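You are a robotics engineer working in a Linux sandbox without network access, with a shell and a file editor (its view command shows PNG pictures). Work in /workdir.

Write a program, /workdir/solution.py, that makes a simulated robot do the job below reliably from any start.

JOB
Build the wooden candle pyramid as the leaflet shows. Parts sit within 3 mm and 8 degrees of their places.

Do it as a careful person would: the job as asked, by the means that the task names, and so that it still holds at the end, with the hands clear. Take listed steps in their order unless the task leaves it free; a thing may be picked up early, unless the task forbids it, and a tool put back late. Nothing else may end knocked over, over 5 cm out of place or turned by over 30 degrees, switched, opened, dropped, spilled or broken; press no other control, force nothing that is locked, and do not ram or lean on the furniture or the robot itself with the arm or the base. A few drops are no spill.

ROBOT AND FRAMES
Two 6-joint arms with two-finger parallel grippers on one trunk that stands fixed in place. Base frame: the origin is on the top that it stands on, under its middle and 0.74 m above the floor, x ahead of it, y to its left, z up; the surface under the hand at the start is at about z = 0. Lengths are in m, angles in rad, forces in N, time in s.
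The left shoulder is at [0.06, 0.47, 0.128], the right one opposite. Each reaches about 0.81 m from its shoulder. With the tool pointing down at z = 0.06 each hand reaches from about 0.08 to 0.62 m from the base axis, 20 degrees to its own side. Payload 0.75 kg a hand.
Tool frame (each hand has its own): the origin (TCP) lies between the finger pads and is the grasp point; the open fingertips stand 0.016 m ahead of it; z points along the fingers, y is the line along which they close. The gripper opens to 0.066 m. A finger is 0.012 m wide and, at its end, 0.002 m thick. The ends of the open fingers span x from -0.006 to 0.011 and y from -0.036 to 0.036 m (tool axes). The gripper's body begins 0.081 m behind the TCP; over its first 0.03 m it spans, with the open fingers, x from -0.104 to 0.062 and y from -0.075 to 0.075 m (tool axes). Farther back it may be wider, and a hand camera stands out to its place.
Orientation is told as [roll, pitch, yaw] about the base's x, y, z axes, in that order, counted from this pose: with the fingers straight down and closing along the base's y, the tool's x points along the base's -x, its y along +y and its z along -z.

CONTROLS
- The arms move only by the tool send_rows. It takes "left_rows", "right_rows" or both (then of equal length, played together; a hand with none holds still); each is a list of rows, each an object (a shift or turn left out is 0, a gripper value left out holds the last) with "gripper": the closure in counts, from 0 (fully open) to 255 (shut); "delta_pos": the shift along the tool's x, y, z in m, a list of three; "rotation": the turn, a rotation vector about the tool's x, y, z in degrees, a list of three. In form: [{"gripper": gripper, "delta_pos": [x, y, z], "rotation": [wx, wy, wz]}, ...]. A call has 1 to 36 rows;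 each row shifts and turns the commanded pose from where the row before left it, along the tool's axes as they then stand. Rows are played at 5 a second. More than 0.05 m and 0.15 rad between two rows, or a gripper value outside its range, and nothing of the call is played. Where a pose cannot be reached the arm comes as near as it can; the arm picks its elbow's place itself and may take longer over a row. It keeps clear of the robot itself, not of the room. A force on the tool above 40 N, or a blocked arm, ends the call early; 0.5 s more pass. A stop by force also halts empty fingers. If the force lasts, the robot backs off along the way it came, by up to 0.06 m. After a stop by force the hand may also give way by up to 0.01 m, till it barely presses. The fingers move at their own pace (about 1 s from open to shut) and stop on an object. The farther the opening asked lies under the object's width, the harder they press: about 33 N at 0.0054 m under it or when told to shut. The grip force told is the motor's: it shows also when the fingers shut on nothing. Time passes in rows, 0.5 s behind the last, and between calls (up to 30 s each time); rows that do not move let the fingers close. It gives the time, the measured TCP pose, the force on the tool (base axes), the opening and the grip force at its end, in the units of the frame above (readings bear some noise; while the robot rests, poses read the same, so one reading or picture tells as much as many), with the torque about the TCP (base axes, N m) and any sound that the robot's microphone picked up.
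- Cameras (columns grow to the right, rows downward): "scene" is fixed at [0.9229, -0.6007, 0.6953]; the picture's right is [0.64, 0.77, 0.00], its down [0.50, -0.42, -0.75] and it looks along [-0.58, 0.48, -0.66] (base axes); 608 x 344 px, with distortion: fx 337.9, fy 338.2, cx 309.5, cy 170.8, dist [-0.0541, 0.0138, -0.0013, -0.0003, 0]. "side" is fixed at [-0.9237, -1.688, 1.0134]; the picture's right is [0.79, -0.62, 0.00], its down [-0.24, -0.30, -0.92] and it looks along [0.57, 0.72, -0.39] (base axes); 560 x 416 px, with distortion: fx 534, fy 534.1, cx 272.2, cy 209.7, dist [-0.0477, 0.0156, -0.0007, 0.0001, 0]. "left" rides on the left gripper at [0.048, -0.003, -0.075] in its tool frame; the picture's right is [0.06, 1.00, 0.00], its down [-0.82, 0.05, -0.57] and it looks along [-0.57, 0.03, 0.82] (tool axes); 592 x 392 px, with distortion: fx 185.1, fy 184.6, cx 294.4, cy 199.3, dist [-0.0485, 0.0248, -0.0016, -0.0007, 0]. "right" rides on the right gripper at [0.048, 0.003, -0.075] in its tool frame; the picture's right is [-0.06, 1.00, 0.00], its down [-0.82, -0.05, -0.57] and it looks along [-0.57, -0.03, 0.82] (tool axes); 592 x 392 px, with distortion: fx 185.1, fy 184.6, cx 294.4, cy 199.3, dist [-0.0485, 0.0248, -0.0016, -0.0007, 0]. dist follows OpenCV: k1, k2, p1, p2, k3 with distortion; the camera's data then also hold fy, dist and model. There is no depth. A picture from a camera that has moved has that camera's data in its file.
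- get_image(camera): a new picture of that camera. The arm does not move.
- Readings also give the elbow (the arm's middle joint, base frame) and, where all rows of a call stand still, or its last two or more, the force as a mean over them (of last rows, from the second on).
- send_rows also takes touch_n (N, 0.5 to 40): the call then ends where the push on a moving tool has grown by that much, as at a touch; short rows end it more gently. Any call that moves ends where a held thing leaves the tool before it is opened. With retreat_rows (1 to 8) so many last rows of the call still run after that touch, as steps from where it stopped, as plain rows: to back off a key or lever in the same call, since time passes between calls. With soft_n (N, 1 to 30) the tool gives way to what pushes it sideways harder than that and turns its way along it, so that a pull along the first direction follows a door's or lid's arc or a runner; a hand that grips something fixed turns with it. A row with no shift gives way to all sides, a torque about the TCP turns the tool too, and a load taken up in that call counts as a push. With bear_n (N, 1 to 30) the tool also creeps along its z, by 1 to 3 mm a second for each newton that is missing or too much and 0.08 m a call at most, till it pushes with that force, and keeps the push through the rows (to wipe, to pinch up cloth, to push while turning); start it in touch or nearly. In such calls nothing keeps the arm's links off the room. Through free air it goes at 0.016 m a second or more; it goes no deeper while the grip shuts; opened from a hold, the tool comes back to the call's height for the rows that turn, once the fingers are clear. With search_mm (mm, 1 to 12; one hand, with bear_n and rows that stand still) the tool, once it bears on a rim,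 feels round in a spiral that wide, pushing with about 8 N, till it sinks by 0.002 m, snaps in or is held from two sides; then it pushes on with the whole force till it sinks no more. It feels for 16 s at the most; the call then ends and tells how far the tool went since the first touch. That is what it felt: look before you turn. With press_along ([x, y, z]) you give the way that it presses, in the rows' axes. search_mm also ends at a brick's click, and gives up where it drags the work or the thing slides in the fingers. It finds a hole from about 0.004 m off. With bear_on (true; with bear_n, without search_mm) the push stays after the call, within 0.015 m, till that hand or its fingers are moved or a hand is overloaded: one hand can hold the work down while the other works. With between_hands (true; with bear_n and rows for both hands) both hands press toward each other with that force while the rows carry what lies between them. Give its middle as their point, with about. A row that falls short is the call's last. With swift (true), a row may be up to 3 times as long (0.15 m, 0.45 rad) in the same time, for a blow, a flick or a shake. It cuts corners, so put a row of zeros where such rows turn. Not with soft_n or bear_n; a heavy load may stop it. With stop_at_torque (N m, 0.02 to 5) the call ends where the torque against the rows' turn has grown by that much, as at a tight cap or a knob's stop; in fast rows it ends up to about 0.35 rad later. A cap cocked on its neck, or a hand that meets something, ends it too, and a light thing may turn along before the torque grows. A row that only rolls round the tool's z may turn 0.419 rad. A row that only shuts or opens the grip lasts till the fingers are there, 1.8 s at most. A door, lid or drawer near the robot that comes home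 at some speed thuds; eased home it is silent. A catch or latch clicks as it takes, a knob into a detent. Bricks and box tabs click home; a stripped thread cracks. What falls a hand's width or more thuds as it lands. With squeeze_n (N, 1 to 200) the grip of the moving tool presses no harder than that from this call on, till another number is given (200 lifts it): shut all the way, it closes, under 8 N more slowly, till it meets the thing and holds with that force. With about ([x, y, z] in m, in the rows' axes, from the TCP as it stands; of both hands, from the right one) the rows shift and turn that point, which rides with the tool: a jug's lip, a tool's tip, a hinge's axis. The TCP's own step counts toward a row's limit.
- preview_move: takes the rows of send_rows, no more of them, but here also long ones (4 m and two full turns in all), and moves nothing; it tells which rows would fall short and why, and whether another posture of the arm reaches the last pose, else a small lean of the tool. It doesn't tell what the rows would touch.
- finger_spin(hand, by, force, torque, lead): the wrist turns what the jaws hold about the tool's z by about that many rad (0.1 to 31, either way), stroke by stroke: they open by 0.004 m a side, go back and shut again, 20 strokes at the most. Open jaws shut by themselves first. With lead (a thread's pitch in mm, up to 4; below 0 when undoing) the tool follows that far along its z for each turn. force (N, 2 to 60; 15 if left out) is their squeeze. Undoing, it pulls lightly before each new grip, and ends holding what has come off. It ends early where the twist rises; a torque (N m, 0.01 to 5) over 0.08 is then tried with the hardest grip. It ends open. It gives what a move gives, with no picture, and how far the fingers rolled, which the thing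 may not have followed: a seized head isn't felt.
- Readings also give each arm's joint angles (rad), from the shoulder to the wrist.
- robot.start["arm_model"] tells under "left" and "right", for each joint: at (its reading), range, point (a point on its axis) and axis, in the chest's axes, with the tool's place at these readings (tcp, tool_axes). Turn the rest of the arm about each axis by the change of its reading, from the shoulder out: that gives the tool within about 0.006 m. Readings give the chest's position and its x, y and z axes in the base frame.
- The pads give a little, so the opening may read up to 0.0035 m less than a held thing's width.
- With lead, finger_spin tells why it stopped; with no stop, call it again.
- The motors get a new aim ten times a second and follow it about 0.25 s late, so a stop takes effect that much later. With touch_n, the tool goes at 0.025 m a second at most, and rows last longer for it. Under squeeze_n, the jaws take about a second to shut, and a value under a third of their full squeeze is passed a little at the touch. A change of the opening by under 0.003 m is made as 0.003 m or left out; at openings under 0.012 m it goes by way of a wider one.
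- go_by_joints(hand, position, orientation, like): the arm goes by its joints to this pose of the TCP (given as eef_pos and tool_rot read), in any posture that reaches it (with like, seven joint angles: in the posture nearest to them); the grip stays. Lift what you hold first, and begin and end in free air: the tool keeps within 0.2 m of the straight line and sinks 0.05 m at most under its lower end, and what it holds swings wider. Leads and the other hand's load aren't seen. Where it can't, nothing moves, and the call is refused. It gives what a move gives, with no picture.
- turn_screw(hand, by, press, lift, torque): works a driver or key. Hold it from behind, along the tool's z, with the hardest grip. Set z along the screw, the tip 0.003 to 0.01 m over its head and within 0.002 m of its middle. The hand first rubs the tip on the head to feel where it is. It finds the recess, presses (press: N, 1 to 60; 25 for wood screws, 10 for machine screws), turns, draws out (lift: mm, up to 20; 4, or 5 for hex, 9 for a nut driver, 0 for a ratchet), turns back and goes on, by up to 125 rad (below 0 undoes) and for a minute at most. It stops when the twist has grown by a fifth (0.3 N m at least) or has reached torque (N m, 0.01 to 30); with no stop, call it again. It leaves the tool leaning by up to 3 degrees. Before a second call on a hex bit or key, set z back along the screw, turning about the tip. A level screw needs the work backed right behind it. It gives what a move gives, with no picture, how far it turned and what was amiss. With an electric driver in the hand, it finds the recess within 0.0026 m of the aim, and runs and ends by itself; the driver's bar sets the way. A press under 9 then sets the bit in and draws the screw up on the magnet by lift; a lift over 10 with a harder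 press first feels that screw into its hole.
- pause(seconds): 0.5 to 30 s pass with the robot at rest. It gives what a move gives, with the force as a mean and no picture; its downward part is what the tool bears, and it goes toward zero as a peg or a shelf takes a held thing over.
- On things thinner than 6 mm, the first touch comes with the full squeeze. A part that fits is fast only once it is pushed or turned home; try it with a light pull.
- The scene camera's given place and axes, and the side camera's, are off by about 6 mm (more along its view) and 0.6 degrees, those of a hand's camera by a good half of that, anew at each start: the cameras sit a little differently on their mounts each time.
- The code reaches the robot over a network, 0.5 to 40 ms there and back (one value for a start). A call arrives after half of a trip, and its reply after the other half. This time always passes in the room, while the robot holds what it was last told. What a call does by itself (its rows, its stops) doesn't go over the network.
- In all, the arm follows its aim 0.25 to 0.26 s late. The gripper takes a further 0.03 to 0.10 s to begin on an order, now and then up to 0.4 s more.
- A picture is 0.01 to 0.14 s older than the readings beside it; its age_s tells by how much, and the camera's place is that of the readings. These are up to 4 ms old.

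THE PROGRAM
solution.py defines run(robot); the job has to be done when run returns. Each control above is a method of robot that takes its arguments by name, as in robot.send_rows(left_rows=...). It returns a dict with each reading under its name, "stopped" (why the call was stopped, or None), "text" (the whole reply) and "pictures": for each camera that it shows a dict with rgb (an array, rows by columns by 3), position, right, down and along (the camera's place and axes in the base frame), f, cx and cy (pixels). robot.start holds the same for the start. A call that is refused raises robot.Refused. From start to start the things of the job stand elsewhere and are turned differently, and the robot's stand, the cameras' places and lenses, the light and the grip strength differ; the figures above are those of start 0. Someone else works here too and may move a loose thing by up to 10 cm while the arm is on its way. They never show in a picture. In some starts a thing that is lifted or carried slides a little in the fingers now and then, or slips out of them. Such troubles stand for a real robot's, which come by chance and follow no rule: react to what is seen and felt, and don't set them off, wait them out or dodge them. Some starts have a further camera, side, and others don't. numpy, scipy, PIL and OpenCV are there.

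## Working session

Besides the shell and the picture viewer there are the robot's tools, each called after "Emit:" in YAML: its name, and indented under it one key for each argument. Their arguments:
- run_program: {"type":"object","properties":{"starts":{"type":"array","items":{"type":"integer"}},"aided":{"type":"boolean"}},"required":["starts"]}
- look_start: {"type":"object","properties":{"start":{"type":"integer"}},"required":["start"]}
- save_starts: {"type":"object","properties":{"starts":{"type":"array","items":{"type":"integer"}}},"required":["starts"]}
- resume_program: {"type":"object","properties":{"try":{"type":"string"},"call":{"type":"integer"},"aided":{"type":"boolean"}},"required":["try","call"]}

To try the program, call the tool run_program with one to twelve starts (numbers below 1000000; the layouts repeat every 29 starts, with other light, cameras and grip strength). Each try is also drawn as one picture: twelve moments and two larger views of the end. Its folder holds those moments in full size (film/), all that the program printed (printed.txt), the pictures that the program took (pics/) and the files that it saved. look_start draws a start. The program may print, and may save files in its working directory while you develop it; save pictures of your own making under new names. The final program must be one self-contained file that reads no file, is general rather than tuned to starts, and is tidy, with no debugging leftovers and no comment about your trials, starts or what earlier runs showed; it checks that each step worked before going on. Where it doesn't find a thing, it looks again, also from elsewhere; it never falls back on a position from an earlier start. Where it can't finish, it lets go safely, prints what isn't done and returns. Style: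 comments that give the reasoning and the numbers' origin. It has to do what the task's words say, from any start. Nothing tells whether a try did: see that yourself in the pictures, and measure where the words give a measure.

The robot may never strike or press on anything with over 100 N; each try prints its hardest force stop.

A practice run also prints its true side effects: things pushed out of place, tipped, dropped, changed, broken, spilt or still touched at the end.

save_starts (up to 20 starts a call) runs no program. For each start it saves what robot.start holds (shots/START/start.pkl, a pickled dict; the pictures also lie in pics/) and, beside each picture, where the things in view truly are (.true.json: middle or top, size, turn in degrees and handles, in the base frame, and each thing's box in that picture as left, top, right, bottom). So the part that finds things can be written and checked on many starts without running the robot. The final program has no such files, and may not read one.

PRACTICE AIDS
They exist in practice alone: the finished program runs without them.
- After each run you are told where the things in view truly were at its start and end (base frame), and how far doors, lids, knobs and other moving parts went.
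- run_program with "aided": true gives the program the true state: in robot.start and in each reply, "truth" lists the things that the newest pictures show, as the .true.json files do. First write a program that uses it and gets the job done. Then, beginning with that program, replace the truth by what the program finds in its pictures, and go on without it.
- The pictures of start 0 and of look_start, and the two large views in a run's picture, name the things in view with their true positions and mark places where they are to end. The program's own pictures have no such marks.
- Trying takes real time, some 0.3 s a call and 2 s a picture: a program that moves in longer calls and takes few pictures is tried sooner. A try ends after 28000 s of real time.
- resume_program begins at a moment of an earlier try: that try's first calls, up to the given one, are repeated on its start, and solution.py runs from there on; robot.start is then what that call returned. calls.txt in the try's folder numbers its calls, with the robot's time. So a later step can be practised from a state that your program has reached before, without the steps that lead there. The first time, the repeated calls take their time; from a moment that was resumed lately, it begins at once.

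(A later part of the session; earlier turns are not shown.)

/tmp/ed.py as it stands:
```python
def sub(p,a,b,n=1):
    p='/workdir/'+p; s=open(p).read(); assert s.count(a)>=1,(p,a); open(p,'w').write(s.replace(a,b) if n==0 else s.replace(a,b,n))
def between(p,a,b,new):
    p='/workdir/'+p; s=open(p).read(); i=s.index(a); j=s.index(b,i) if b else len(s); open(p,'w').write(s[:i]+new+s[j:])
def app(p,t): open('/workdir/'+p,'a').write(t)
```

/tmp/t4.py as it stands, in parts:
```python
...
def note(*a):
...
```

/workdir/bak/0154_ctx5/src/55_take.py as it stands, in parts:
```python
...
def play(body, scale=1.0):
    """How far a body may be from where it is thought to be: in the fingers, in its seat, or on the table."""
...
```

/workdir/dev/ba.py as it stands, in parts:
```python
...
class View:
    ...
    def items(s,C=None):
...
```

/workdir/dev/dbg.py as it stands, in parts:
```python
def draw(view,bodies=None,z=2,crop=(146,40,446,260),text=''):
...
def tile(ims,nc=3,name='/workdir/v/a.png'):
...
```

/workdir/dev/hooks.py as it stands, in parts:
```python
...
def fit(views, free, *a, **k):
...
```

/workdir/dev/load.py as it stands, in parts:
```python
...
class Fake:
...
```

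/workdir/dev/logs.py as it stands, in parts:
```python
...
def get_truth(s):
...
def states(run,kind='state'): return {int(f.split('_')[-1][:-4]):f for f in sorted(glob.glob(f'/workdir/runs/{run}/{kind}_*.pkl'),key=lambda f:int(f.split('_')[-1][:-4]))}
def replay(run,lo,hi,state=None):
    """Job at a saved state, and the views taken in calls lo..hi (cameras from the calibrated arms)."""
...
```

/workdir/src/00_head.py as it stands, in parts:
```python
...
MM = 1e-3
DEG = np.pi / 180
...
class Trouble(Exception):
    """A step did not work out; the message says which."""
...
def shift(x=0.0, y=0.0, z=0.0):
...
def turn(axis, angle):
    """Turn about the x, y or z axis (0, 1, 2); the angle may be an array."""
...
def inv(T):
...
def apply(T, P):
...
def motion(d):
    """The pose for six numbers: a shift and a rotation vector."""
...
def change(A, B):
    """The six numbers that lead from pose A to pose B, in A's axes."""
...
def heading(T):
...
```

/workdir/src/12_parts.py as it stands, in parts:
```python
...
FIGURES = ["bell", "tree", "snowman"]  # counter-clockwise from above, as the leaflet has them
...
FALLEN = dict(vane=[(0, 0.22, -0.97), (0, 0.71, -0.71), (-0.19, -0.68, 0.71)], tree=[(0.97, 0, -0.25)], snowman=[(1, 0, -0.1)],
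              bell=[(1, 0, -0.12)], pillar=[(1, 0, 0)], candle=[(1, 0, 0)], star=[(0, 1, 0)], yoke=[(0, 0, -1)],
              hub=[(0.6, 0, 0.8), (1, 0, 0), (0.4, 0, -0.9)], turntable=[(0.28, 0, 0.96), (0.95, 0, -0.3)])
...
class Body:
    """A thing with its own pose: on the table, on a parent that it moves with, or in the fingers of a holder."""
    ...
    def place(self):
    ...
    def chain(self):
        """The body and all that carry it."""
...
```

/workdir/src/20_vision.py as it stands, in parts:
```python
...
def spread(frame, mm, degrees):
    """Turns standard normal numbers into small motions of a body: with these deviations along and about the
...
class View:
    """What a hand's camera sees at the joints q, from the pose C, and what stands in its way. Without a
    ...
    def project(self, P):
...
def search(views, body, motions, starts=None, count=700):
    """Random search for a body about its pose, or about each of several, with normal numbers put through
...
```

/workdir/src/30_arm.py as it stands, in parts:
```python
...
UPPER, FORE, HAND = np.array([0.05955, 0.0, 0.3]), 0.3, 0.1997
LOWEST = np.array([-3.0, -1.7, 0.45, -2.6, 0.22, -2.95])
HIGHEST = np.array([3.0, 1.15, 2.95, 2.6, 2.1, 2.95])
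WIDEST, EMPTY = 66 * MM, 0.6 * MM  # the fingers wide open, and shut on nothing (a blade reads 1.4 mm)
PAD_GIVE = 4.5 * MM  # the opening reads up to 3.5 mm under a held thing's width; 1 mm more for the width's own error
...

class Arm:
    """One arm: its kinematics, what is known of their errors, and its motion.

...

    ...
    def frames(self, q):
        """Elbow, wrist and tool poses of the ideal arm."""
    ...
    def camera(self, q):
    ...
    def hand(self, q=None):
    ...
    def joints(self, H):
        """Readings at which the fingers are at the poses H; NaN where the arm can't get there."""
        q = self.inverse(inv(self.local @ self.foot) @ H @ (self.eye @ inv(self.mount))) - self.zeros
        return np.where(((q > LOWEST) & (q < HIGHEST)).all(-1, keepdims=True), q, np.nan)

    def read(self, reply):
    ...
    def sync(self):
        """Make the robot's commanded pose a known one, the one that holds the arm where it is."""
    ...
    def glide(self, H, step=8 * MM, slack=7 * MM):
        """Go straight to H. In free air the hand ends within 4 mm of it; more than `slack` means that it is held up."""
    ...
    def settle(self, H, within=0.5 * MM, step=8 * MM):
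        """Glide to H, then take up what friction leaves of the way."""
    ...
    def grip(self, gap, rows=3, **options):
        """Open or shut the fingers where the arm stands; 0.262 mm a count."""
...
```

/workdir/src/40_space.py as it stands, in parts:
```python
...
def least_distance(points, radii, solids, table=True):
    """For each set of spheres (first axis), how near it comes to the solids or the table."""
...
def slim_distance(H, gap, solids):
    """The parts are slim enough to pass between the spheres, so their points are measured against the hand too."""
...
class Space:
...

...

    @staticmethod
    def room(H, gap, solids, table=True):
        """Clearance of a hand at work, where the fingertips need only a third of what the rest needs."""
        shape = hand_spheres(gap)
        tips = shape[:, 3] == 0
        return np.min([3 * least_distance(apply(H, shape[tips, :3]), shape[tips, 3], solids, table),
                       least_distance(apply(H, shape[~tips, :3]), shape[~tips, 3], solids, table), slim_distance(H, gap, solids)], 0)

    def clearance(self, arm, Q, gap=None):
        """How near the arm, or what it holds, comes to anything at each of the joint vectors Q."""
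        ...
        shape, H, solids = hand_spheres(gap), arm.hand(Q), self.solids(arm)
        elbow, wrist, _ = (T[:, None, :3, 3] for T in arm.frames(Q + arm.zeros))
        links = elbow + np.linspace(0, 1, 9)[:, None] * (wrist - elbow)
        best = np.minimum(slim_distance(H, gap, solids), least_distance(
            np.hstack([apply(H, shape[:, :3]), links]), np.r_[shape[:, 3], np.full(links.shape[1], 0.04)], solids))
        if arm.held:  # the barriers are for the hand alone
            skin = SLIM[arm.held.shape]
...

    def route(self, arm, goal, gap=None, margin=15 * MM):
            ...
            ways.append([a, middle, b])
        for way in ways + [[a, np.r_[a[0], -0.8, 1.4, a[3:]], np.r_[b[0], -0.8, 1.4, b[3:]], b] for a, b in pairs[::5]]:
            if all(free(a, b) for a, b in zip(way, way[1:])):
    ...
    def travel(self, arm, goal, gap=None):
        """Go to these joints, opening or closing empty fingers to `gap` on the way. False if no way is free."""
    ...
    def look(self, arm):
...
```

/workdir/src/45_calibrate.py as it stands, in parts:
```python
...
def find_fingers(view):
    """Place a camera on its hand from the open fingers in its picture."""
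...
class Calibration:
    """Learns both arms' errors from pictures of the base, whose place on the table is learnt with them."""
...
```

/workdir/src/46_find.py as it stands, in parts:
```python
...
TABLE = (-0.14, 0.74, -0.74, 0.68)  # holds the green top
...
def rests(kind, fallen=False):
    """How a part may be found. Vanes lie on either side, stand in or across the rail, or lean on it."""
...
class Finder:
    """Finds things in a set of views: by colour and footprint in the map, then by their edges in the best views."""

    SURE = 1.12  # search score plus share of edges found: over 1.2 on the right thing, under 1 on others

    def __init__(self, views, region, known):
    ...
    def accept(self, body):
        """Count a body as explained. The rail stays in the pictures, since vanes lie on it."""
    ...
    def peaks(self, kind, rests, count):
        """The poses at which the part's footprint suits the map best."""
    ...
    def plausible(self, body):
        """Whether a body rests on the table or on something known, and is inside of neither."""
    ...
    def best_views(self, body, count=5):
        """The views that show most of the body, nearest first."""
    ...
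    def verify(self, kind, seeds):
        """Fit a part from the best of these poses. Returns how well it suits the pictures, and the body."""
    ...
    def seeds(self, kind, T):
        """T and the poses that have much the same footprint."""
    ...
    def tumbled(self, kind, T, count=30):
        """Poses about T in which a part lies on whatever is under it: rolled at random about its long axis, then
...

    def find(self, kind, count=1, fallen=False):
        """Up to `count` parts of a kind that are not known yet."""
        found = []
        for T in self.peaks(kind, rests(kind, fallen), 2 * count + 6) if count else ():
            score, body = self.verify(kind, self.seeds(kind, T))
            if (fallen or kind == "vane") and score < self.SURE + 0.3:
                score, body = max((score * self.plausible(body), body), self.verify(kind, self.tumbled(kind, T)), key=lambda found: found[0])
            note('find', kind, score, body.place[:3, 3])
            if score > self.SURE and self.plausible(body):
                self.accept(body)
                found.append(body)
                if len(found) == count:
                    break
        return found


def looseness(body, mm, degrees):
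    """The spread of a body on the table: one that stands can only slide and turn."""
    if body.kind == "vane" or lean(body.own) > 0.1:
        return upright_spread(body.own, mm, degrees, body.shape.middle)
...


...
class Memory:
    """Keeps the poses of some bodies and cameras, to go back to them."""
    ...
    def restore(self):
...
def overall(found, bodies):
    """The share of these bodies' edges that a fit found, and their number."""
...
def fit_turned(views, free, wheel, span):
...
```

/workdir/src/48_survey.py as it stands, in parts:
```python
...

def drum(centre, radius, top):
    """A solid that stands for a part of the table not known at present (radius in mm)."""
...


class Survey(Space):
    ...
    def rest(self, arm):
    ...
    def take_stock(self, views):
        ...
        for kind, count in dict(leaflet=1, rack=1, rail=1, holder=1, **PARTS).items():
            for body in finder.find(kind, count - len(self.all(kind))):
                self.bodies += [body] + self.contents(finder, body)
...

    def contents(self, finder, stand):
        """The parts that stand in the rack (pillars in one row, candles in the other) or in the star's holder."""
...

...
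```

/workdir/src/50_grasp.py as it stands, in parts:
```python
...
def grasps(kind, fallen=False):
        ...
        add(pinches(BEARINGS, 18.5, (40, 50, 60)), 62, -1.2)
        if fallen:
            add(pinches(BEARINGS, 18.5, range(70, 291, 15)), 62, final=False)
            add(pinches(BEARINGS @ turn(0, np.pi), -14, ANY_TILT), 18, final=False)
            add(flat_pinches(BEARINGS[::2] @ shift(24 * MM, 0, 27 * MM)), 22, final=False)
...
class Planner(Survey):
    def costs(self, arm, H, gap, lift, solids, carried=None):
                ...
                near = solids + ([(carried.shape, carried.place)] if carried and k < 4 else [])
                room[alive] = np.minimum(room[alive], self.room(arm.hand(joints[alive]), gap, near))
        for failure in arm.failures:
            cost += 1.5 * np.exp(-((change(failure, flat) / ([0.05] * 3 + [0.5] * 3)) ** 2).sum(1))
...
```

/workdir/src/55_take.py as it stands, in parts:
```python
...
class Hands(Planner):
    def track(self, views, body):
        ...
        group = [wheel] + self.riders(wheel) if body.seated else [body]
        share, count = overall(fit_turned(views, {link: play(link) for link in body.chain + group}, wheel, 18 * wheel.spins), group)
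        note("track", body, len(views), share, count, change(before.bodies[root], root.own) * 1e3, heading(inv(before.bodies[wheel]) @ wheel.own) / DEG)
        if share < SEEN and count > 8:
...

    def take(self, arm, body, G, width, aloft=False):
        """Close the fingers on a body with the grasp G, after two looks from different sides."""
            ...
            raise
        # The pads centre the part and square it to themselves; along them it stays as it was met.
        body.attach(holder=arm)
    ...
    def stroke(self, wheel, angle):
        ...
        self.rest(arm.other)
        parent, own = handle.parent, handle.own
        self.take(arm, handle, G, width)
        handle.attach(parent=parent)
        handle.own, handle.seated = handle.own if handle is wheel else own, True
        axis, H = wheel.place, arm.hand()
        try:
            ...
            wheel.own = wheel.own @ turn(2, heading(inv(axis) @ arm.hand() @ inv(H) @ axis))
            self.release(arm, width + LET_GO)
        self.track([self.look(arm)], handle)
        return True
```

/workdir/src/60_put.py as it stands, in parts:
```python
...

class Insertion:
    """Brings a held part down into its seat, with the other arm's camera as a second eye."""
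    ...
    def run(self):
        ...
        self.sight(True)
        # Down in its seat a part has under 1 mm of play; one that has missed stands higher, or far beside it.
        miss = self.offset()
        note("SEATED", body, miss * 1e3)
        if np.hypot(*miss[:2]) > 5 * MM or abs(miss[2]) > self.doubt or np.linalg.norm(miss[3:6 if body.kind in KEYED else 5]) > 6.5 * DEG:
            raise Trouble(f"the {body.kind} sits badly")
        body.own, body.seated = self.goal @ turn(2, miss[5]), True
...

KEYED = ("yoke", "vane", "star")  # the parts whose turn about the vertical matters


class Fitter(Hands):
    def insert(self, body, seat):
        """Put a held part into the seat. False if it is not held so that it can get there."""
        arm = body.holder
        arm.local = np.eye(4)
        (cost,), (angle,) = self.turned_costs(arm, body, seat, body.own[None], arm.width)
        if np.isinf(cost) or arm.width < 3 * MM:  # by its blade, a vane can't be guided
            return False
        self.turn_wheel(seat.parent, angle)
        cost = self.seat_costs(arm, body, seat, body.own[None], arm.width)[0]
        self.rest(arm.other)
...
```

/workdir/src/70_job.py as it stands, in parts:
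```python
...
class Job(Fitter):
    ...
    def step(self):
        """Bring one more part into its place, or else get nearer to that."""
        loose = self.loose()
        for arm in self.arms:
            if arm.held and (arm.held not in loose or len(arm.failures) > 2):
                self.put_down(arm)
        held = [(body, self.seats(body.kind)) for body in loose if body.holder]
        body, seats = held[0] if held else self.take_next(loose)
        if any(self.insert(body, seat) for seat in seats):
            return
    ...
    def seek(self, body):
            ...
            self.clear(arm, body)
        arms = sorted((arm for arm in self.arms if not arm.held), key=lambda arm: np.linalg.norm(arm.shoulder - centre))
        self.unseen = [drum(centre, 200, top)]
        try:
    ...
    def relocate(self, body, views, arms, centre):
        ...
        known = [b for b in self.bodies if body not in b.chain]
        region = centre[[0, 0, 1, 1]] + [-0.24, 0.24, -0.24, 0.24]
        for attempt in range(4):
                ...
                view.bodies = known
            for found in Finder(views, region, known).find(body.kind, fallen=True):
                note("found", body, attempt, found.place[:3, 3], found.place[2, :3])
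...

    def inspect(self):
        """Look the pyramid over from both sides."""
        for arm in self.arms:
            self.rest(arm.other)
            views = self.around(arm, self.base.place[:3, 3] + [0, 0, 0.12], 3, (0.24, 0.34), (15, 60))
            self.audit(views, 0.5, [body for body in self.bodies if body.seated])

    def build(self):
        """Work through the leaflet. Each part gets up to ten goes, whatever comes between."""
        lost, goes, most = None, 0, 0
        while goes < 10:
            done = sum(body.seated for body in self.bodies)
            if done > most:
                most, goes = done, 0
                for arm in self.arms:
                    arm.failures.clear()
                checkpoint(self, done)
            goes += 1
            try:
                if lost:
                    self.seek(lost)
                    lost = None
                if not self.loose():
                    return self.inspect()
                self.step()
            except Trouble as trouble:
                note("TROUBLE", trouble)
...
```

```bash
cd /workdir; cat > /tmp/e1.py <<'E'
exec(open('/tmp/ed.py').read())
# yoke is symmetric
sub('src/12_parts.py','star=[(0, 1, 0)], yoke=[(0, 0, -1)],','star=[(0, 1, 0)], yoke=[],')
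sub('src/50_grasp.py','''        if fallen:
            add(pinches(arms @ shift(20 * MM) @ turn(0, np.pi), -11, TILTS), 21.8, final=False)
''','')
# singularity
sub('src/30_arm.py','''class Arm:
''','''def outreach(q):
    """How far the wrist is beyond the 50 mm round the shoulder's upright axis, where the arm would whip round."""
    return UPPER[0] * np.cos(q[..., 1]) + UPPER[2] * np.sin(q[..., 1]) + FORE * np.sin(q[..., 1] + q[..., 2]) - 50 * MM


class Arm:
''')
sub('src/30_arm.py','''        return np.where(((q > LOWEST) & (q < HIGHEST)).all(-1, keepdims=True), q, np.nan)
''','''        return np.where((((q > LOWEST) & (q < HIGHEST)).all(-1) & (outreach(q) > 0))[..., None], q, np.nan)
''')
sub('src/40_space.py','''    def clearance(self, arm, Q, gap=None):''','''    @staticmethod
    def elbow_room(arm, Q, solids):
        """Clearance of the forearm, which is 40 mm in radius."""
        elbow, wrist, _ = (T[:, None, :3, 3] for T in arm.frames(Q + arm.zeros))
        return np.minimum(least_distance(elbow + np.linspace(0, 1, 9)[:, None] * (wrist - elbow), np.full(9, 40 * MM), solids), outreach(Q))

    def clearance(self, arm, Q, gap=None):''')
between('src/40_space.py','''        elbow, wrist, _ = (T[:, None, :3, 3] for T in arm.frames(Q + arm.zeros))
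        links =''','''        if arm.held:  # the barriers''','''        best = np.min([slim_distance(H, gap, solids), least_distance(apply(H, shape[:, :3]), shape[:, 3], solids),
                       self.elbow_room(arm, Q, solids)], 0)
''')
sub('src/40_space.py','np.r_[a[0], -0.8, 1.4, a[3:]], np.r_[b[0], -0.8, 1.4, b[3:]]','np.r_[a[0], -0.55, 1.5, a[3:]], np.r_[b[0], -0.55, 1.5, b[3:]]')
sub('src/50_grasp.py','''                room[alive] = np.minimum(room[alive], self.room(arm.hand(joints[alive]), gap, near))
''','''                room[alive] = np.min([room[alive], self.room(arm.hand(joints[alive]), gap, near), self.elbow_room(arm, joints[alive], solids)], 0)
''')
# a part that sits a little deep in the fingers
sub('src/60_put.py','''        (cost,), (angle,) = self.turned_costs(arm, body, seat, body.own[None], arm.width)
''','''        held = shift(z=1.5 * MM) @ body.own[None]  # should the fingertips land that much too early, the part drops the rest
        (cost,), (angle,) = self.turned_costs(arm, body, seat, held, arm.width)
''')
sub('src/60_put.py','cost = self.seat_costs(arm, body, seat, body.own[None], arm.width)[0]','cost = self.seat_costs(arm, body, seat, held, arm.width)[0]')
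# track
sub('src/55_take.py','''        share, count = overall(fit_turned(views, {link: play(link) for link in body.chain + group}, wheel, 18 * wheel.spins), group)
''','''        free = {link: play(link) for link in body.chain + group}
        fit_turned(views, free, wheel, 18 * wheel.spins)
        best = Memory(free, views)
        share, count = overall(fit(views[-1:], free, ((3, 0.9),)), group)  # it may have been moved since the first view
        best.restore()
''')
between('src/55_take.py','''    def take(self, arm, body, G, width, aloft=False):''','''        # The pads centre the part''','''    def reach(self, arm, body, G, width, aloft=False):
        """Bring the open fingers round a body for the grasp G, after two looks from different sides."""
        def target(back=0.0):
            return body.place @ inv(G) @ shift(z=-back)

        arm.local, wide = np.eye(4), opening(body, width)
        arm.failures.append(target())  # until it has worked
        centre, ready = (target() @ PAD)[:3, 3], arm.joints(target(45 * MM))
        if arm.gap < 0.05:
            arm.grip(WIDEST)
        if not aloft and body.chain[-1] is not self.base:
            # Whatever has been moved may stand anywhere within 0.1 m, so the first look is from above all of it.
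            self.unseen = [drum(centre, 130, apply(body.place, body.shape.corners)[:, 2].max())]
        try:
            seen = self.go_and_see(arm, [body], centre, 50 * MM, (0.11, 0.24), View(arm, ready, self.bodies), ready)
        finally:
            self.unseen = []
        views = [self.look(arm)] if seen else []
        if views:
            self.track(views, body)
            self.audit(views, 0.3)
        if not self.travel(arm, arm.joints(target(45 * MM)), wide):
            raise Trouble(f"no way to the {body.kind}")
        arm.sync()
        arm.glide(target(26 * MM))
        views.append(self.look(arm))
        self.track(views, body)
        try:
            arm.settle(target(12 * MM), 1.5 * MM)
            arm.settle(target(), step=4 * MM)
        except Trouble:
            self.release(arm, wide)
            raise
        note("at grasp", change(arm.hand(), target()) * 1e3)

    def take(self, arm, body, G, width, aloft=False):
        """Close the fingers on a body with the grasp G."""
        self.reach(arm, body, G, width, aloft)
        arm.grip(0)
        note("shut", arm.gap * 1e3, width * 1e3)
        if not max(width - PAD_GIVE, EMPTY) < arm.gap < width + 2.5 * MM:
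            self.release(arm, opening(body, width))
            raise Trouble(f"the fingers missed the {body.kind}")
''')
between('src/55_take.py','''        parent, own = handle.parent, handle.own
''','''        axis, H = wheel.place''','''        self.reach(arm, handle, G, width)
        arm.grip(0 if handle is wheel else width + 5 * MM)  # a vane is only nudged along; gripped, it would work loose
        arm.failures.pop()
''')
sub('src/55_take.py','''            self.release(arm, width + LET_GO)
        self.track([self.look(arm)], handle)''','''            self.release(arm, width + OPEN)
        self.track([self.look(arm)], handle)''')
E
python3 /tmp/e1.py; grep -n "def stroke" -A42 src/55_take.py | tail -22; cat dev/x8.py dev/hooks.py; cat dd; cat /tmp/t4.py
```

```text
168-                along.append(self.pick_costs(arm, handle, G[final], widths[final]))
169-            total = cost[final] + np.max(along, 0)
170-            ways.append((total.min(), arm, handle, G[final][total.argmin()], widths[final][total.argmin()]))
171-        wheel.own = start
172-        cost, arm, handle, G, width = min(ways, key=lambda way: way[0])
173-        if np.isinf(cost):
174-            return False
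175-        note("turn", wheel, angle / DEG, arm.side, cost)
176-        self.rest(arm.other)
177-        self.reach(arm, handle, G, width)
178-        arm.grip(0 if handle is wheel else width + 5 * MM)  # a vane is only nudged along; gripped, it would work loose
179-        arm.failures.pop()
180-        axis, H = wheel.place, arm.hand()
181-        try:
182-            arc = arm.joints(axis @ turn(2, np.linspace(0, angle, 3 + int(abs(angle) / (3 * DEG))))[1:] @ inv(axis) @ H)
183-            arm.follow(arc[np.isfinite(arc).all(1).cumprod() > 0])
184-            arm.glide(arm.hand())
185-        finally:
186-            wheel.own = wheel.own @ turn(2, heading(inv(axis) @ arm.hand() @ inv(H) @ axis))
187-            self.release(arm, width + OPEN)
188-        self.track([self.look(arm)], handle)
189-        return True

def run(robot):
    try:
        robot, S, cfg = begin(robot)
        LIMIT[0] = sum(b.seated for b in S.bodies) + cfg['steps']
        if cfg.get('lost'):
            b = S.all(cfg['lost'])[0]; S.seek(b)
        S.build(); note('BUILT'); S.finish()
    except Done: pass
    except Exception:
        note('CRASH', traceback.format_exc()[-900:]); print(traceback.format_exc()[-60:])
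    finish(REC[0])


# ---- dev overlay: pictures of every fit, resume
import json
_fit = fit
def fit(views, free, *a, **k):
    r = _fit(views, free, *a, **k)
    if DRAW[0] and not any(b.kind == 'tips' for b in free):
        b = list(free)[-1] if any(x.holder for x in free) or sys._getframe(1).f_code.co_name == 'sight' else list(free)[0]; ims = []
        for v in views[:3]:
            P = apply(v.seen(b), b.shape.skin); uv = v.project(P); uv = uv[v.covers(P, uv)]
            if not len(uv): uv = np.array([v.c])
            h = np.clip(np.ptp(uv, axis=0).max() / 2 + 25, 55, 190); u = np.clip((uv.min(0) + uv.max(0)) / 2, h, v.size - h)
            ims.append(cv2.resize(draw(v, list(free), 220 / h, (u[0] - h, u[1] - h, u[0] + h, u[1] + h), '%d %s %s %.2f' % (REC[0].n, sys._getframe(1).f_code.co_name, v.arm.side[0], r[b][0])), (440, 440)))
        os.makedirs('fits', exist_ok=True); DRAW[1] += 1; cv2.imwrite('fits/%03d_%d.jpg' % (REC[0].n, DRAW[1]), np.hstack(ims))
    return r
DRAW = [False, 0]
def begin(robot):
    cfg = json.load(open('/workdir/dev/cfg.json'))
    if robot.start['clock'] > 1:
        st = pickle.load(open('/workdir/runs/%s/state_%d.pkl' % (cfg['try'], cfg['call']), 'rb')); now = robot.start
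        robot = Rec(robot, st['n']); robot.start = st['start']; S = Job(robot); set_state(S, st); checkpoint(S, -1)
    else:
        robot = Rec(robot); S = Job(robot); S.survey(); checkpoint(S, 0)
    DRAW[0] = True; robot.S = S
    return robot, S, cfg
def finish(robot):
    print('real', round(time.time() - robot.t0), 'pics', round(robot.tp), 'moves', round(robot.tm), 'cpu', round(time.process_time()), 'calls', robot.n, 'MB', __import__('resource').getrusage(0).ru_maxrss // 1024)
    robot.save()
#!/bin/bash
# dd states... : dry runs on two cores
cd /workdir; printf '%s\n' "$@" | xargs -P 2 -n 1 timeout 560 python3 dev/dry.py 2>&1 | cut -c1-420
exec(open('/workdir/dev/logs.py').read())
log=[]
def note(*a):
    if a[0]=='find': log.append('%s%.2f'%(a[1][0],a[2]))
for run in sys.argv[1:]:
    n=min(states(run)); S,V=replay(run,0,83,n); V=[v for v in V if v.n<=max(w.n for w in V if w.n<=82)]; old=list(S.bodies); S.bodies[:]=[S.base]; log.clear(); t=time.time()
    ok=S.take_stock(V)
    err=[min((np.linalg.norm(apply(b.place,b.shape.corners)-apply(o.place,b.shape.corners),axis=1).max() for o in old if o.kind==b.kind),default=9)*1e3 for b in S.all('vane')]
    print(run,ok,'%ds'%(time.time()-t),' '.join(l for l in log if l[0]=='v'),np.round(err).astype(int),'star %.0f'%((heading(S.all('star')[0].place)-heading([o for o in old if o.kind=='star'][0].place))/DEG%180),flush=True)
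```

```bash
cd /workdir; ./cfg x 0 99; cat dev/load.py; ./show 030_start70 find 80 0 90 | tail -32; cat > /tmp/cal.py <<'E'
exec(open('/workdir/dev/logs.py').read())
def offline(run,hi=83):
    L=pickle.load(open(f'/workdir/runs/{run}/log.pkl','rb')); S=Job(Fake(L['start'])); V=[]
    for arm in S.arms: find_fingers(View(arm,arm.q,[],L['start']['pictures'][arm.side]))
    files=iter(sorted((f for f in glob.glob(f'/workdir/runs/{run}/pics/*.png') if '/000_' not in f),key=lambda f:int(f.split('/')[-1].split('_')[0])))
    for e in L['log']:
        if e['n']>hi: break
        if e['name']=='get_image':
            (c,p),=e['rep']['pictures'].items(); p=dict(p,rgb=cv2.imread(next(files))[:,:,::-1])
            arm=S.arms[c=='right']; v=View(arm,arm.q,S.bodies,p); v.n=e['n']; V.append(v)
        else:
            for arm in S.arms: arm.read(e['rep'])
    return S,V
def calib(S,V):
    sides=[v.arm.side for v in V]; cuts=[i for i in range(1,len(V)) if sides[i]!=sides[i-1]]
    sweep=V[:cuts[1]]; close=V[cuts[1]:cuts[3] if len(cuts)>3 else None]
    S.base=Body('base',next(Finder(sweep,TABLE,[]).peaks('base',rests('base'),1))); S.bodies.append(S.base)
    C=Calibration(S.arms,S.base); ok=[C.add(v) for v in close]
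    for v in V: v.C=v.expected=v.arm.camera(v.q)
    return C,sweep,close,ok
E
```

```text
import glob,pickle,time,sys
for _f in sorted(glob.glob('/workdir/src/*.py')): exec(compile(open(_f).read(),_f,'exec'))
exec(open('/workdir/dev/dbg.py').read())
np.set_printoptions(precision=2,suppress=True,linewidth=200)
class Fake:
    def __init__(s,start): s.start=start
def shot(s): return Fake(pickle.load(open(f'/workdir/shots/{s}/start.pkl','rb')))
exec(open("/workdir/dev/rec.py").read())
80  find leaflet 1.95 [0.532 -0.016 0.003]
80  find rack 1.32 [0.433 0.239 0.000]
80  find rail 1.75 [0.409 -0.345 -0.000]
80  find holder 1.4 [0.453 0.108 0.000]
80  find turntable 1.64 [0.311 0.113 0.001]
80  find yoke 1.86 [0.285 -0.281 0.000]
80  find hub 1.57 [0.126 -0.083 0.000]
80  find tree 1.26 [0.277 0.236 -0.001]
80  find bell 1.23 [0.217 0.164 0.000]
80  find vane 1.73 [0.533 -0.433 0.004]
80  find vane 1.72 [0.186 -0.599 0.006]
80  find vane 1.92 [0.292 -0.427 0.003]
80  find vane 1.81 [0.485 -0.540 0.004]
80  find vane 1.86 [0.185 -0.293 0.004]
80  find vane 1.88 [0.452 -0.251 0.027]
80  find snowman 1.02 [0.546 0.299 0.000]
80  find snowman 0.534 [-0.008 0.038 -0.000]
80  find snowman 0.507 [-0.013 -0.039 -0.000]
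80  find snowman 0.472 [0.038 -0.696 0.000]
80  find snowman 0.455 [0.326 -0.692 0.000]
80  find snowman 0.484 [0.022 -0.030 -0.000]
80  find snowman 0.416 [0.003 0.036 0.000]
80  find snowman 0.483 [0.722 -0.193 -0.000]
```

```bash
cd /workdir; cat > /tmp/t9.py <<'E'
exec(open('/tmp/cal.py').read())
def note(*a): pass
S,V=offline('030_start70',81); C,sweep,close,ok=calib(S,V); print(len(sweep),len(close),ok); print(np.round(C.x[:18],1))
S.take_stock(V)
F=Finder(V,TABLE,S.bodies)
T=next(F.peaks('snowman',rests('snowman'),1)); sc,b=F.verify('snowman',[T]); print(sc,b.own[:3,3])
vs=F.best_views(b); ims=[]
for v in vs:
    v.C=v.expected
    b1=Body('snowman',b.own); s1=search([v],b1,looseness(b1,5,8),count=300)[0][0]; r=fit([v],{b1:looseness(b1,3,5)})[b1]
    v.C=v.expected
    print(v.n,v.arm.side,'dist %.2f'%np.linalg.norm(v.seen(b)[:3,3]),'%.2f %.2f/%d'%(s1,*r),(b1.own[:3,3]-b.own[:3,3])*1e3)
    u=np.clip(v.project(apply(v.seen(b),np.array([0,0,.025]))),40,v.size-40); ims.append(draw(v,[b],4,(u[0]-35,u[1]-35,u[0]+35,u[1]+35),v.n))
tile(ims,5)
Tt=get_truth(12)
for t in Tt:
    k=t['name'].split()[-1]
    if k in('base','hub','tree','bell','turntable','snowman'):
        m=(S.all(k) or [b])[0]; print(k,np.round((m.place[:2,3]-t['centre'][:2])*1e3,1),np.round(t['centre'],3))
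pickle.dump(([a.errors for a in S.arms]),open('/tmp/e70.pkl','wb'))
E
python3 /tmp/t9.py
```

```text
20 16 [False, True, True, True, True, True, True, True, False, True, True, True, True, True, True, True]
[-0.4  0.9 -0.7  3.8  2.3 -2.5 -0.1 -0.7  0.5  0.1  0.3 -0.1  0.4  0.5 -0.9  0.   0.4  0. ]
0.4954668074255813 [-0.01  0.04  0.  ]
31 right dist 0.35 0.39 0.20/19 [-1.84  4.44  0.08]
bell [-0.6  3.8] [0.22 0.16 0.02]
tree [-7.1 -4. ] [0.28 0.24 0.03]
snowman [-555.5 -254.9] [0.55 0.29 0.03]
base [-0.1  2.8] [ 0.34 -0.08  0.02]
turntable [-0.9  3.1] [0.31 0.11 0.07]
hub [-0.5  3.9] [ 0.13 -0.09  0.02]
```

```bash
cd /workdir; cat > /tmp/t9.py <<'E'
exec(open('/tmp/cal.py').read())
def note(*a): pass
S,V=offline('030_start70',81); C,sweep,close,ok=calib(S,V)
S.take_stock(V); print([b.kind for b in S.bodies if b.kind in FIGURES])
F=Finder(V,TABLE,[b for b in S.bodies if b.kind not in FIGURES]); ims=[]
Tt=get_truth(12)
for k in ('snowman','tree'):
  t=[t for t in Tt if k in t['name']][0]
  sc,b=F.verify(k,[shift(*t['centre'][:2])]); print(k,sc,(b.own[:2,3]-t['centre'][:2])*1e3)
  for v in F.best_views(b):
    v.C=v.expected
    b1=Body(k,b.own); s1=search([v],b1,looseness(b1,6,8),count=500)[0][0]; r=fit([v],{b1:looseness(b1,3,5)})[b1]
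    v.C=v.expected
    print(v.n,v.arm.side,'dist %.2f'%np.linalg.norm(v.seen(b)[:3,3]),'%.2f %.2f/%d'%(s1,*r),(b1.own[:2,3]-t['centre'][:2])*1e3, v.q)
    u=np.clip(v.project(apply(v.seen(b),np.array([0,0,.025]))),40,v.size-40); ims.append(draw(v,[b],4,(u[0]-35,u[1]-35,u[0]+35,u[1]+35),v.n))
tile(ims,5)
print(np.array([v.q for v in close[:8]]))
E
python3 /tmp/t9.py
```

```text
['tree', 'bell']
snowman 1.0801948684885285 [-0.97  5.93]
18 left dist 0.35 0.74 0.51/16 [-8.31 10.89] [-0.18 -0.04  1.64  0.    1.23  0.  ]
10 left dist 0.43 0.86 0.54/50 [-1.42  6.14] [-1.01 -0.03  1.64  0.    1.23 -0.01]
75 right dist 0.67 0.52 0.50/7 [-0.43  5.38] [ 0.48  0.01  1.68  0.46  1.31 -1.26]
8 left dist 0.36 0.91 0.62/9 [-5.11  8.48] [-0.6  -0.03  1.64  0.    1.22 -0.  ]
62 left dist 0.58 0.63 0.44/9 [0.08 5.92] [-1.26  0.46  1.05 -0.02  1.25 -1.75]
tree 1.1309948296674146 [-7.06 -4.45]
14 left dist 0.36 0.97 0.67/7 [-6.85 -3.63] [-1.26 -0.28  1.88 -0.    1.71  0.  ]
22 left dist 0.40 1.07 0.59/24 [-8.7  -1.66] [-0.   -0.28  1.87  0.    1.73 -0.  ]
16 left dist 0.43 1.09 0.73/16 [-7.84 -6.26] [-1.88 -0.27  1.86 -0.    1.72 -0.  ]
67 right dist 0.45 1.01 0.71/22 [-1.14  5.74] [0.85 0.49 0.93 0.38 1.89 0.96]
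31 right dist 0.50 0.91 0.62/7 [-2.64  2.01] [ 1.43 -0.03  1.64 -0.    1.22  0.  ]
[[-0.86  0.32  1.3  -0.36  1.2   0.59]
 [-1.02  0.45  0.94 -0.1   1.45  1.1 ]
 [-1.17  0.67  0.63  0.12  1.62  1.67]
 [-1.3   0.77  0.49  0.32  1.76  0.41]
 [-1.32  0.47  0.96  0.3   1.54  0.04]
 [-1.    0.67  0.59 -0.24  1.78 -0.52]
 [-1.21  0.24  1.42  0.15  1.05 -0.82]
 [-1.26  0.46  1.05 -0.02  1.25 -1.75]]
```

```bash
cd /workdir; cat > /tmp/e2.py <<'E'
exec(open('/tmp/ed.py').read())
between('src/46_find.py','''    def find(self, kind, count=1, fallen=False):''','''def looseness''','''    def find(self, kind, count=1, fallen=False):
        """Up to `count` parts of a kind that are not known yet, and the places of doubtful ones, likeliest first."""
        found, doubts = [], []
        for T in self.peaks(kind, rests(kind, fallen), 2 * count + 6) if count else ():
            score, body = self.verify(kind, self.seeds(kind, T))
            if (fallen or kind == "vane") and score < self.SURE + 0.3:
                score, body = max((score * self.plausible(body), body), self.verify(kind, self.tumbled(kind, T)), key=lambda found: found[0])
            note('find', kind, score, body.place[:3, 3])
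            if score > self.SURE and self.plausible(body):
                self.accept(body)
                found.append(body)
                if len(found) == count:
                    break
            elif score > self.UNLIKELY:
                doubts.append((score, apply(body.place, body.shape.middle)))
        return found, [spot for _, spot in sorted(doubts, key=lambda doubt: -doubt[0])]


''')
sub('src/46_find.py','''    SURE = 1.12  # search score plus share of edges found: over 1.2 on the right thing, under 1 on others
''','''    # Search score plus share of edges found: 1 to 2 on the right thing, about 0.5 on most others and under 1 on all.
    SURE, UNLIKELY = 1.12, 0.7
''')
sub('src/48_survey.py','''            for body in finder.find(kind, count - len(self.all(kind))):''','''            for body in self.find(finder, kind, count - len(self.all(kind))):''')
sub('src/48_survey.py','''    def contents(self, finder, stand):''','''    def free_arms(self, point):
        """The arms that hold nothing, the nearer one first."""
        return sorted((arm for arm in self.arms if not arm.held), key=lambda arm: np.linalg.norm(arm.shoulder - point))

    def find(self, finder, kind, count=1, fallen=False):
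        """Up to `count` parts of a kind. If too few show clearly, the likeliest places get a closer look."""
        found, doubts = finder.find(kind, count, fallen)
        for spot in doubts[:count - len(found)]:
            arm = self.free_arms(spot)[0]
            self.rest(arm.other)
            views = self.around(arm, spot, 4, (0.18, 0.3))
            note("closer", kind, spot, len(views))
            for body in Finder(views, surroundings(spot), finder.known).find(kind, 1, fallen)[0]:
                finder.accept(body)
                found.append(body)
        return found

    def contents(self, finder, stand):''')
sub('src/48_survey.py','''def drum(centre''','''def surroundings(point):
    """The region that holds a large part if that has been moved by 0.1 m from this point."""
    return point[[0, 0, 1, 1]] + [-0.24, 0.24, -0.24, 0.24]


def drum(centre''')
sub('src/70_job.py','''        arms = sorted((arm for arm in self.arms if not arm.held), key=lambda arm: np.linalg.norm(arm.shoulder - centre))
''','''        arms = self.free_arms(centre)
''')
sub('src/70_job.py','''region = centre[[0, 0, 1, 1]] + [-0.24, 0.24, -0.24, 0.24]''','region = surroundings(centre)')
sub('src/70_job.py','for found in Finder(views, region, known).find(body.kind, fallen=True):','for found in self.find(Finder(views, region, known), body.kind, fallen=True):')
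# heights
sub('src/60_put.py','''        # Down in its seat a part has under 1 mm of play; one that has missed stands higher, or far beside it.
        miss = self.offset()
        note("SEATED", body, miss * 1e3)
        if np.hypot(*miss[:2]) > 5 * MM or abs(miss[2]) > self.doubt or np.linalg.norm(miss[3:6 if body.kind in KEYED else 5]) > 6.5 * DEG:
''','''        miss = self.offset()
        note("SEATED", body, miss * 1e3)
        if astray(body, miss):
''')
sub('src/60_put.py','''KEYED = ("yoke", "vane", "star")  # the parts whose turn about the vertical matters


''','')
sub('src/60_put.py','''class Insertion:''','''KEYED = ("yoke", "vane", "star")  # the parts whose turn about the vertical matters


def astray(body, miss):
    """Down in its seat a part has under 1 mm of play; one that has missed stands higher, far beside it, or askew.
    Heights are measured to 0.5 mm, but those of the long plain sticks only to 2.5 mm."""
    height = 3.5 * MM if body.kind in ("pillar", "candle") else 2 * MM
    return np.hypot(*miss[:2]) > 5 * MM or abs(miss[2]) > height or np.linalg.norm(miss[3:6 if body.kind in KEYED else 5]) > 6.5 * DEG


class Insertion:''')
between('src/70_job.py','''    def inspect(self):''','''    def build(self):''','''    def inspect(self):
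        """Look the pyramid over from both sides. True unless a vane or the star has worked loose."""
        views, seated = [], [body for body in self.bodies if body.seated]
        for arm in self.arms:
            self.rest(arm.other)
            some = self.around(arm, self.base.place[:3, 3] + [0, 0, 0.12], 3, (0.24, 0.34), (15, 60))
            self.audit(some, 0.5, seated)
            views += some
        pegged = {body: spread(np.eye(4), (0.4, 0.4, 2), (2, 2, 2)) for body in seated if body.kind in ("vane", "star")}
        free = {**{body: play(body) for body in [self.base] + seated}, **pegged}
        memory = Memory(free, views)
        found = fit(views, free)
        misses = {body: change(memory.bodies[body], body.own) for body in pegged}
        memory.restore()
        note("inspect", *("%.1f/%d" % (miss[2] * 1e3, found[body][1]) for body, miss in misses.items()))
        for body, miss in misses.items():
            body.seated = found[body][1] < 30 or not astray(body, miss)
        return all(body.seated for body in seated)

''')
sub('src/70_job.py','''                if not self.loose():
                    return self.inspect()
                self.step()
''','''                loose = self.loose()
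                if not loose:
                    if self.inspect():
                        return
                elif loose[0].kind != "star" or goes > 1 or self.inspect():  # the star would be in the way of a vane
                    self.step()
''')
E
python3 /tmp/e2.py; ./cfg x 0 99; cat > /tmp/t10.py <<'E'
exec(open('/workdir/dev/logs.py').read())
def note(*a):
    if a[0]=='inspect': print(run,*a[1:])
for run in sys.argv[1:]:
    S,V=replay(run,max(states(run))+1,9999,max(states(run)))
    it=iter([[v for v in V if v.arm is a] for a in S.arms])
    S.rest=lambda a:None; S.around=lambda *a:next(it)
    try: print(S.inspect())
    except Trouble as t: print(t)
E
python3 /tmp/t10.py 030_start{68,71,72,73,74,75,76,77,78}
```

```text
030_start68 -0.7/127 0.3/124 0.1/45 -0.4/116 0.4/86 0.4/71 0.3/50
True
030_start71 -0.7/127 -0.5/130 0.1/165 -1.1/200 0.2/96 -0.4/89 -0.1/153
True
030_start72 -0.8/127 0.3/131 0.4/172 -0.2/136 -0.7/48 0.3/87 -0.2/179
True
030_start73 -0.4/129 0.3/150 0.1/290 0.1/157 -0.0/203 0.3/215 0.3/209
True
030_start74 -0.4/93 -0.0/114 -0.0/123 1.3/141 0.1/111 -0.3/162 0.0/76
True
030_start75 -0.7/82 -0.0/160 0.1/92 -0.1/109 0.2/123 -0.5/106 -0.0/258
True
030_start76 -0.5/105 0.1/128 0.2/115 0.7/94 -0.2/115 -0.2/107 0.2/170
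True
030_start77 -0.4/141 0.2/227 -0.1/110 0.2/88 0.6/154 0.4/208 -0.2/91
True
030_start78 -0.4/90 -0.3/101 -0.5/192 -0.2/229 0.3/103 0.4/193 -0.0/78
True
```

```bash
cd /workdir; python3 /tmp/t6.py; ls runs/030_start71/*.pkl | tail -30 | tr '\n' ' '; ./show 030_start71 'SEATED|turn|track vane' 120 800 2000
```

```text
[274.4 112.5 192.2] z 3.8 pitch -3.0 roll 2.1 [  0.6  131.43]
[236.8  63.3 189.4] z 0.5 pitch -2.2 roll -0.6 [  0.67 166.3 ]
[322.   -1.  189.1] z -0.2 pitch -1.6 roll 0.7 [  0.68 199.61]
[335.  104.5 189.4] z 0.5 pitch -2.4 roll -1.5 [ 0.59 96.93]
[358.7  47.9 189.3] z -0.1 pitch -1.6 roll -0.1 [ 0.56 89.72]
[260.5   6.5 189.5] z 0.4 pitch -1.9 roll -0.4 [  0.68 152.06]
runs/030_start71/log.pkl runs/030_start71/state_1000.pkl runs/030_start71/state_115.pkl runs/030_start71/state_157.pkl runs/030_start71/state_196.pkl runs/030_start71/state_236.pkl runs/030_start71/state_277.pkl runs/030_start71/state_319.pkl runs/030_start71/state_376.pkl runs/030_start71/state_419.pkl runs/030_start71/state_459.pkl runs/030_start71/state_499.pkl runs/030_start71/state_551.pkl runs/030_start71/state_591.pkl runs/030_start71/state_636.pkl runs/030_start71/state_696.pkl runs/030_start71/state_757.pkl runs/030_start71/state_80.pkl runs/030_start71/state_817.pkl runs/030_start71/state_879.pkl runs/030_start71/state_960.pkl runs/030_start71/trouble_324.pkl 817  SEATED vane [0.5 -0.2 0.4 -3.9 27.3 1.2]
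817  turn hub -90 right 1.75
821  track vane 1 0.533 469 [-0.3 0.9 -0.4 -4.1 1.7 5.5] -0.502
825  track vane 2 0.562 812 [-0.2 -0.4 -0.1 0.6 1.9 -2.6] 0.215
837  track vane 1 0.527 362 [-0.4 0.1 0.3 -1.4 -3.0 1.6] -0.706
841  track vane 1 0.676 108 [-0.2 -0.3 -1.6 -6.9 -4.5 2.9] 0.169
845  track vane 2 0.639 214 [-0.4 0.4 -0.2 -0.0 -1.5 1.6] 0.0933
879  SEATED vane [0.5 -0.4 0.4 -18.1 55.4 -5.2]
879  turn hub -90 left 1.56
883  track vane 1 0.633 355 [-0.1 0.9 0.1 1.4 -1.6 -3.1] -0.42
887  track vane 2 0.636 668 [0.3 -0.0 -0.2 0.5 0.9 1.4] 0.111
899  track vane 1 0.623 330 [0.3 0.1 0.6 -1.3 -0.5 -0.5] -0.73
903  track vane 1 0.714 139 [-1.0 0.9 0.3 -9.7 1.3 2.7] 0.155
907  track vane 2 0.668 276 [0.0 0.4 -0.7 11.7 -0.9 -0.5] -0.0299
921  track vane 1 0.698 59.6 [-1.7 1.1 -2.0 15.1 -17.0 -0.3] -0.0259
925  track vane 2 0.669 119 [0.1 -0.4 0.7 -1.7 6.4 8.6] 0.495
960  SEATED vane [0.5 0.1 0.3 -17.2 42.5 3.5]
1000  SEATED star [0.5 0.2 -0.4 -6.3 -3.8 -25.1]
```

```bash
cd /workdir; cat > /tmp/e3.py <<'E'
exec(open('/tmp/ed.py').read())
between('src/70_job.py','''        pegged = {body''','''        return all(body.seated for body in seated)''','''        pegged = {body: spread(np.eye(4), (0.4, 0.4, 2), (2, 2, 2)) for body in seated if body.kind in ("vane", "star")}
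        free = {**{body: play(body) for body in [self.base] + seated}, **pegged}
        memory, results = Memory(free, views), []
        for height in (0, 4 * MM):  # a fit keeps to the nearest edges, so it starts from both guesses
            for body in pegged:
                body.own = body.own @ shift(z=height)
            found = fit(views, free)
            results.append([(*found[body], change(memory.bodies[body], body.own)) for body in pegged])
            memory.restore()
        for body, guesses in zip(pegged, zip(*results)):
            note("inspect", *("%.1f/%.2f" % (miss[2] * 1e3, share) for share, count, miss in guesses))
            _, count, miss = max(guesses, key=lambda guess: guess[0])
            body.seated = count < 30 or not astray(body, miss)
''')
E
python3 /tmp/e3.py; sed -i "s/print(run,\*a\[1:\])/print(*a[1:],end=' | ')/" /tmp/t10.py; python3 /tmp/t10.py 030_start{68,71,72,73,74,75,76,77,78}
```

```text
-0.7/0.60 0.3/0.49 | 0.3/0.65 2.2/0.43 | 0.1/0.70 3.2/0.54 | -0.4/0.65 1.3/0.51 | 0.4/0.68 3.0/0.37 | 0.4/0.72 1.4/0.65 | 0.3/0.63 1.0/0.67 | True
-0.7/0.52 -0.2/0.49 | -0.5/0.59 0.2/0.59 | 0.1/0.67 0.7/0.66 | -1.1/0.68 0.8/0.66 | 0.2/0.58 0.0/0.46 | -0.4/0.56 0.9/0.39 | -0.1/0.68 0.6/0.67 | True
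-0.8/0.59 -0.3/0.58 | 0.3/0.59 2.1/0.29 | 0.4/0.69 0.9/0.66 | -0.2/0.51 3.4/0.33 | -0.7/0.49 3.5/0.26 | 0.3/0.56 2.7/0.31 | -0.2/0.58 2.4/0.31 | True
-0.4/0.62 -0.1/0.59 | 0.3/0.67 2.3/0.47 | 0.1/0.70 0.7/0.56 | 0.1/0.73 1.9/0.40 | -0.0/0.66 0.3/0.51 | 0.3/0.64 1.9/0.47 | 0.3/0.64 5.0/0.30 | True
-0.4/0.56 3.0/0.35 | -0.0/0.69 3.3/0.43 | -0.0/0.66 2.3/0.43 | 1.3/0.52 0.5/0.70 | 0.1/0.60 0.8/0.57 | -0.3/0.69 0.1/0.64 | 0.0/0.62 1.7/0.47 | True
-0.7/0.52 0.6/0.42 | -0.0/0.61 1.3/0.59 | 0.1/0.52 4.1/0.32 | -0.1/0.71 0.8/0.63 | 0.2/0.61 1.7/0.61 | -0.5/0.63 0.1/0.45 | -0.0/0.73 0.6/0.72 | True
-0.5/0.62 0.5/0.60 | 0.1/0.69 1.1/0.65 | 0.2/0.73 0.9/0.73 | 0.7/0.69 1.5/0.68 | -0.2/0.69 0.3/0.69 | -0.2/0.71 1.5/0.63 | 0.2/0.74 0.8/0.69 | True
-0.4/0.58 1.7/0.32 | 0.2/0.68 0.1/0.55 | -0.1/0.60 0.3/0.50 | 0.2/0.72 6.1/0.30 | 0.6/0.61 0.9/0.48 | 0.4/0.71 0.8/0.71 | -0.2/0.69 1.6/0.39 | True
-0.4/0.46 0.8/0.42 | -0.3/0.50 1.6/0.30 | -0.5/0.55 4.7/0.42 | -0.2/0.54 5.0/0.33 | 0.3/0.61 1.1/0.59 | 0.4/0.53 1.3/0.52 | -0.0/0.53 2.3/0.42 | True
```

```bash
cd /workdir; cat > /tmp/e3.py <<'E'
exec(open('/tmp/ed.py').read())
between('src/70_job.py','''        pegged = {body''','''        return all(body.seated for body in seated)''','''        homes = {body: shift(*body.own[:2, 3], 38 * MM) @ turn(2, heading(body.own)) for body in seated if body.kind in ("vane", "star")}
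        free = {body: spread(np.eye(4), (0.4, 0.4, 2), 2) if body in homes else play(body) for body in [self.base] + seated}
        memory, results = Memory(free, views), []
        for height in (0, 4 * MM):  # a fit keeps to the nearest edges, so it starts from both guesses
            for body, home in homes.items():
                body.own = home @ shift(z=height)
            found = fit(views, free)
            results.append([(*found[body], change(home, body.own)) for body, home in homes.items()])
            memory.restore()
        for (body, home), guesses in zip(homes.items(), zip(*results)):
            note("inspect", *("%.1f/%.2f" % (miss[2] * 1e3, share) for share, count, miss in guesses))
            _, count, miss = max(guesses, key=lambda guess: guess[0])
            if count > 30 and astray(body, miss):
                body.own, body.seated = home @ motion(miss), False
''')
E
python3 /tmp/e3.py; python3 /tmp/t10.py 030_start{68,71,72,74,77} 029_start{58,59,60,61,62,63,64,66,67} 2>&1 | cut -c1-160
```

```text
-0.5/0.61 0.1/0.52 | -0.1/0.50 5.5/0.24 | 0.2/0.52 3.8/0.42 | -0.9/0.54 1.8/0.30 | 0.6/0.66 3.9/0.28 | 0.4/0.71 5.2/0.30 | -0.1/0.63 0.9/0.46 | True
-0.7/0.52 -0.1/0.49 | 3.1/0.58 3.9/0.59 | 0.2/0.67 0.9/0.66 | -0.6/0.69 1.4/0.65 | 0.1/0.56 0.1/0.47 | -0.5/0.59 1.5/0.38 | 0.1/0.68 3.8/0.29 | False
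-0.7/0.59 -0.3/0.59 | 0.5/0.57 3.7/0.20 | 0.1/0.60 3.4/0.25 | -0.2/0.51 3.7/0.22 | -1.0/0.50 2.9/0.22 | -0.1/0.54 3.3/0.26 | 0.2/0.58 3.3/0.19 | True
-0.3/0.57 2.7/0.36 | 0.4/0.69 4.4/0.28 | 0.3/0.67 3.9/0.31 | 0.7/0.71 0.6/0.46 | 0.1/0.60 3.2/0.31 | 0.0/0.70 5.0/0.28 | 0.3/0.63 0.7/0.47 | True
-0.3/0.58 0.0/0.53 | 0.5/0.67 1.6/0.37 | 0.2/0.60 5.2/0.28 | 0.3/0.72 1.7/0.37 | 0.5/0.52 0.8/0.45 | 0.6/0.71 1.0/0.71 | -1.0/0.47 2.7/0.30 | True
-0.2/0.53 0.5/0.45 | -0.4/0.47 5.3/0.26 | -0.3/0.59 4.5/0.22 | 0.2/0.66 1.5/0.40 | -0.0/0.74 3.8/0.26 | -0.2/0.55 4.3/0.26 | -0.2/0.57 2.1/0.30 | True
the vane is not where it was
the vane is not where it was
-0.5/0.55 3.6/0.28 | 0.1/0.61 2.9/0.33 | -0.3/0.39 4.2/0.19 | -0.1/0.43 0.5/0.43 | -0.8/0.36 3.5/0.22 | 0.4/0.37 2.1/0.28 | 0.1/0.49 1.4/0.40 | True
0.2/0.58 4.4/0.28 | -0.8/0.45 4.0/0.23 | 0.8/0.56 2.0/0.32 | 0.1/0.63 4.3/0.27 | 0.4/0.68 1.0/0.57 | -0.1/0.53 5.2/0.30 | -0.5/0.51 4.0/0.26 | True
-0.2/0.65 2.3/0.42 | 0.7/0.56 3.1/0.25 | 0.2/0.67 1.7/0.50 | 0.4/0.78 1.6/0.40 | 0.6/0.69 3.0/0.24 | 0.7/0.59 3.7/0.25 | 0.2/0.76 3.1/0.28 | True
-0.2/0.58 0.4/0.56 | 0.2/0.74 0.8/0.73 | 0.3/0.59 0.9/0.59 | 0.3/0.69 1.1/0.68 | 0.2/0.67 2.3/0.41 | 0.5/0.61 1.0/0.57 | 0.4/0.72 0.5/0.56 | True
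-0.4/0.59 4.2/0.26 | -0.1/0.55 5.5/0.27 | -0.4/0.48 1.4/0.25 | 0.7/0.70 2.0/0.34 | 0.4/0.67 2.8/0.23 | 0.5/0.61 0.8/0.42 | -0.6/0.50 1.5/0.33 | True
-0.5/0.62 0.4/0.52 | 0.1/0.63 4.4/0.37 | 0.2/0.60 3.1/0.34 | 0.2/0.71 1.1/0.59 | 0.6/0.63 4.0/0.28 | 0.4/0.70 0.5/0.56 | 0.0/0.61 0.6/0.43 | True
```

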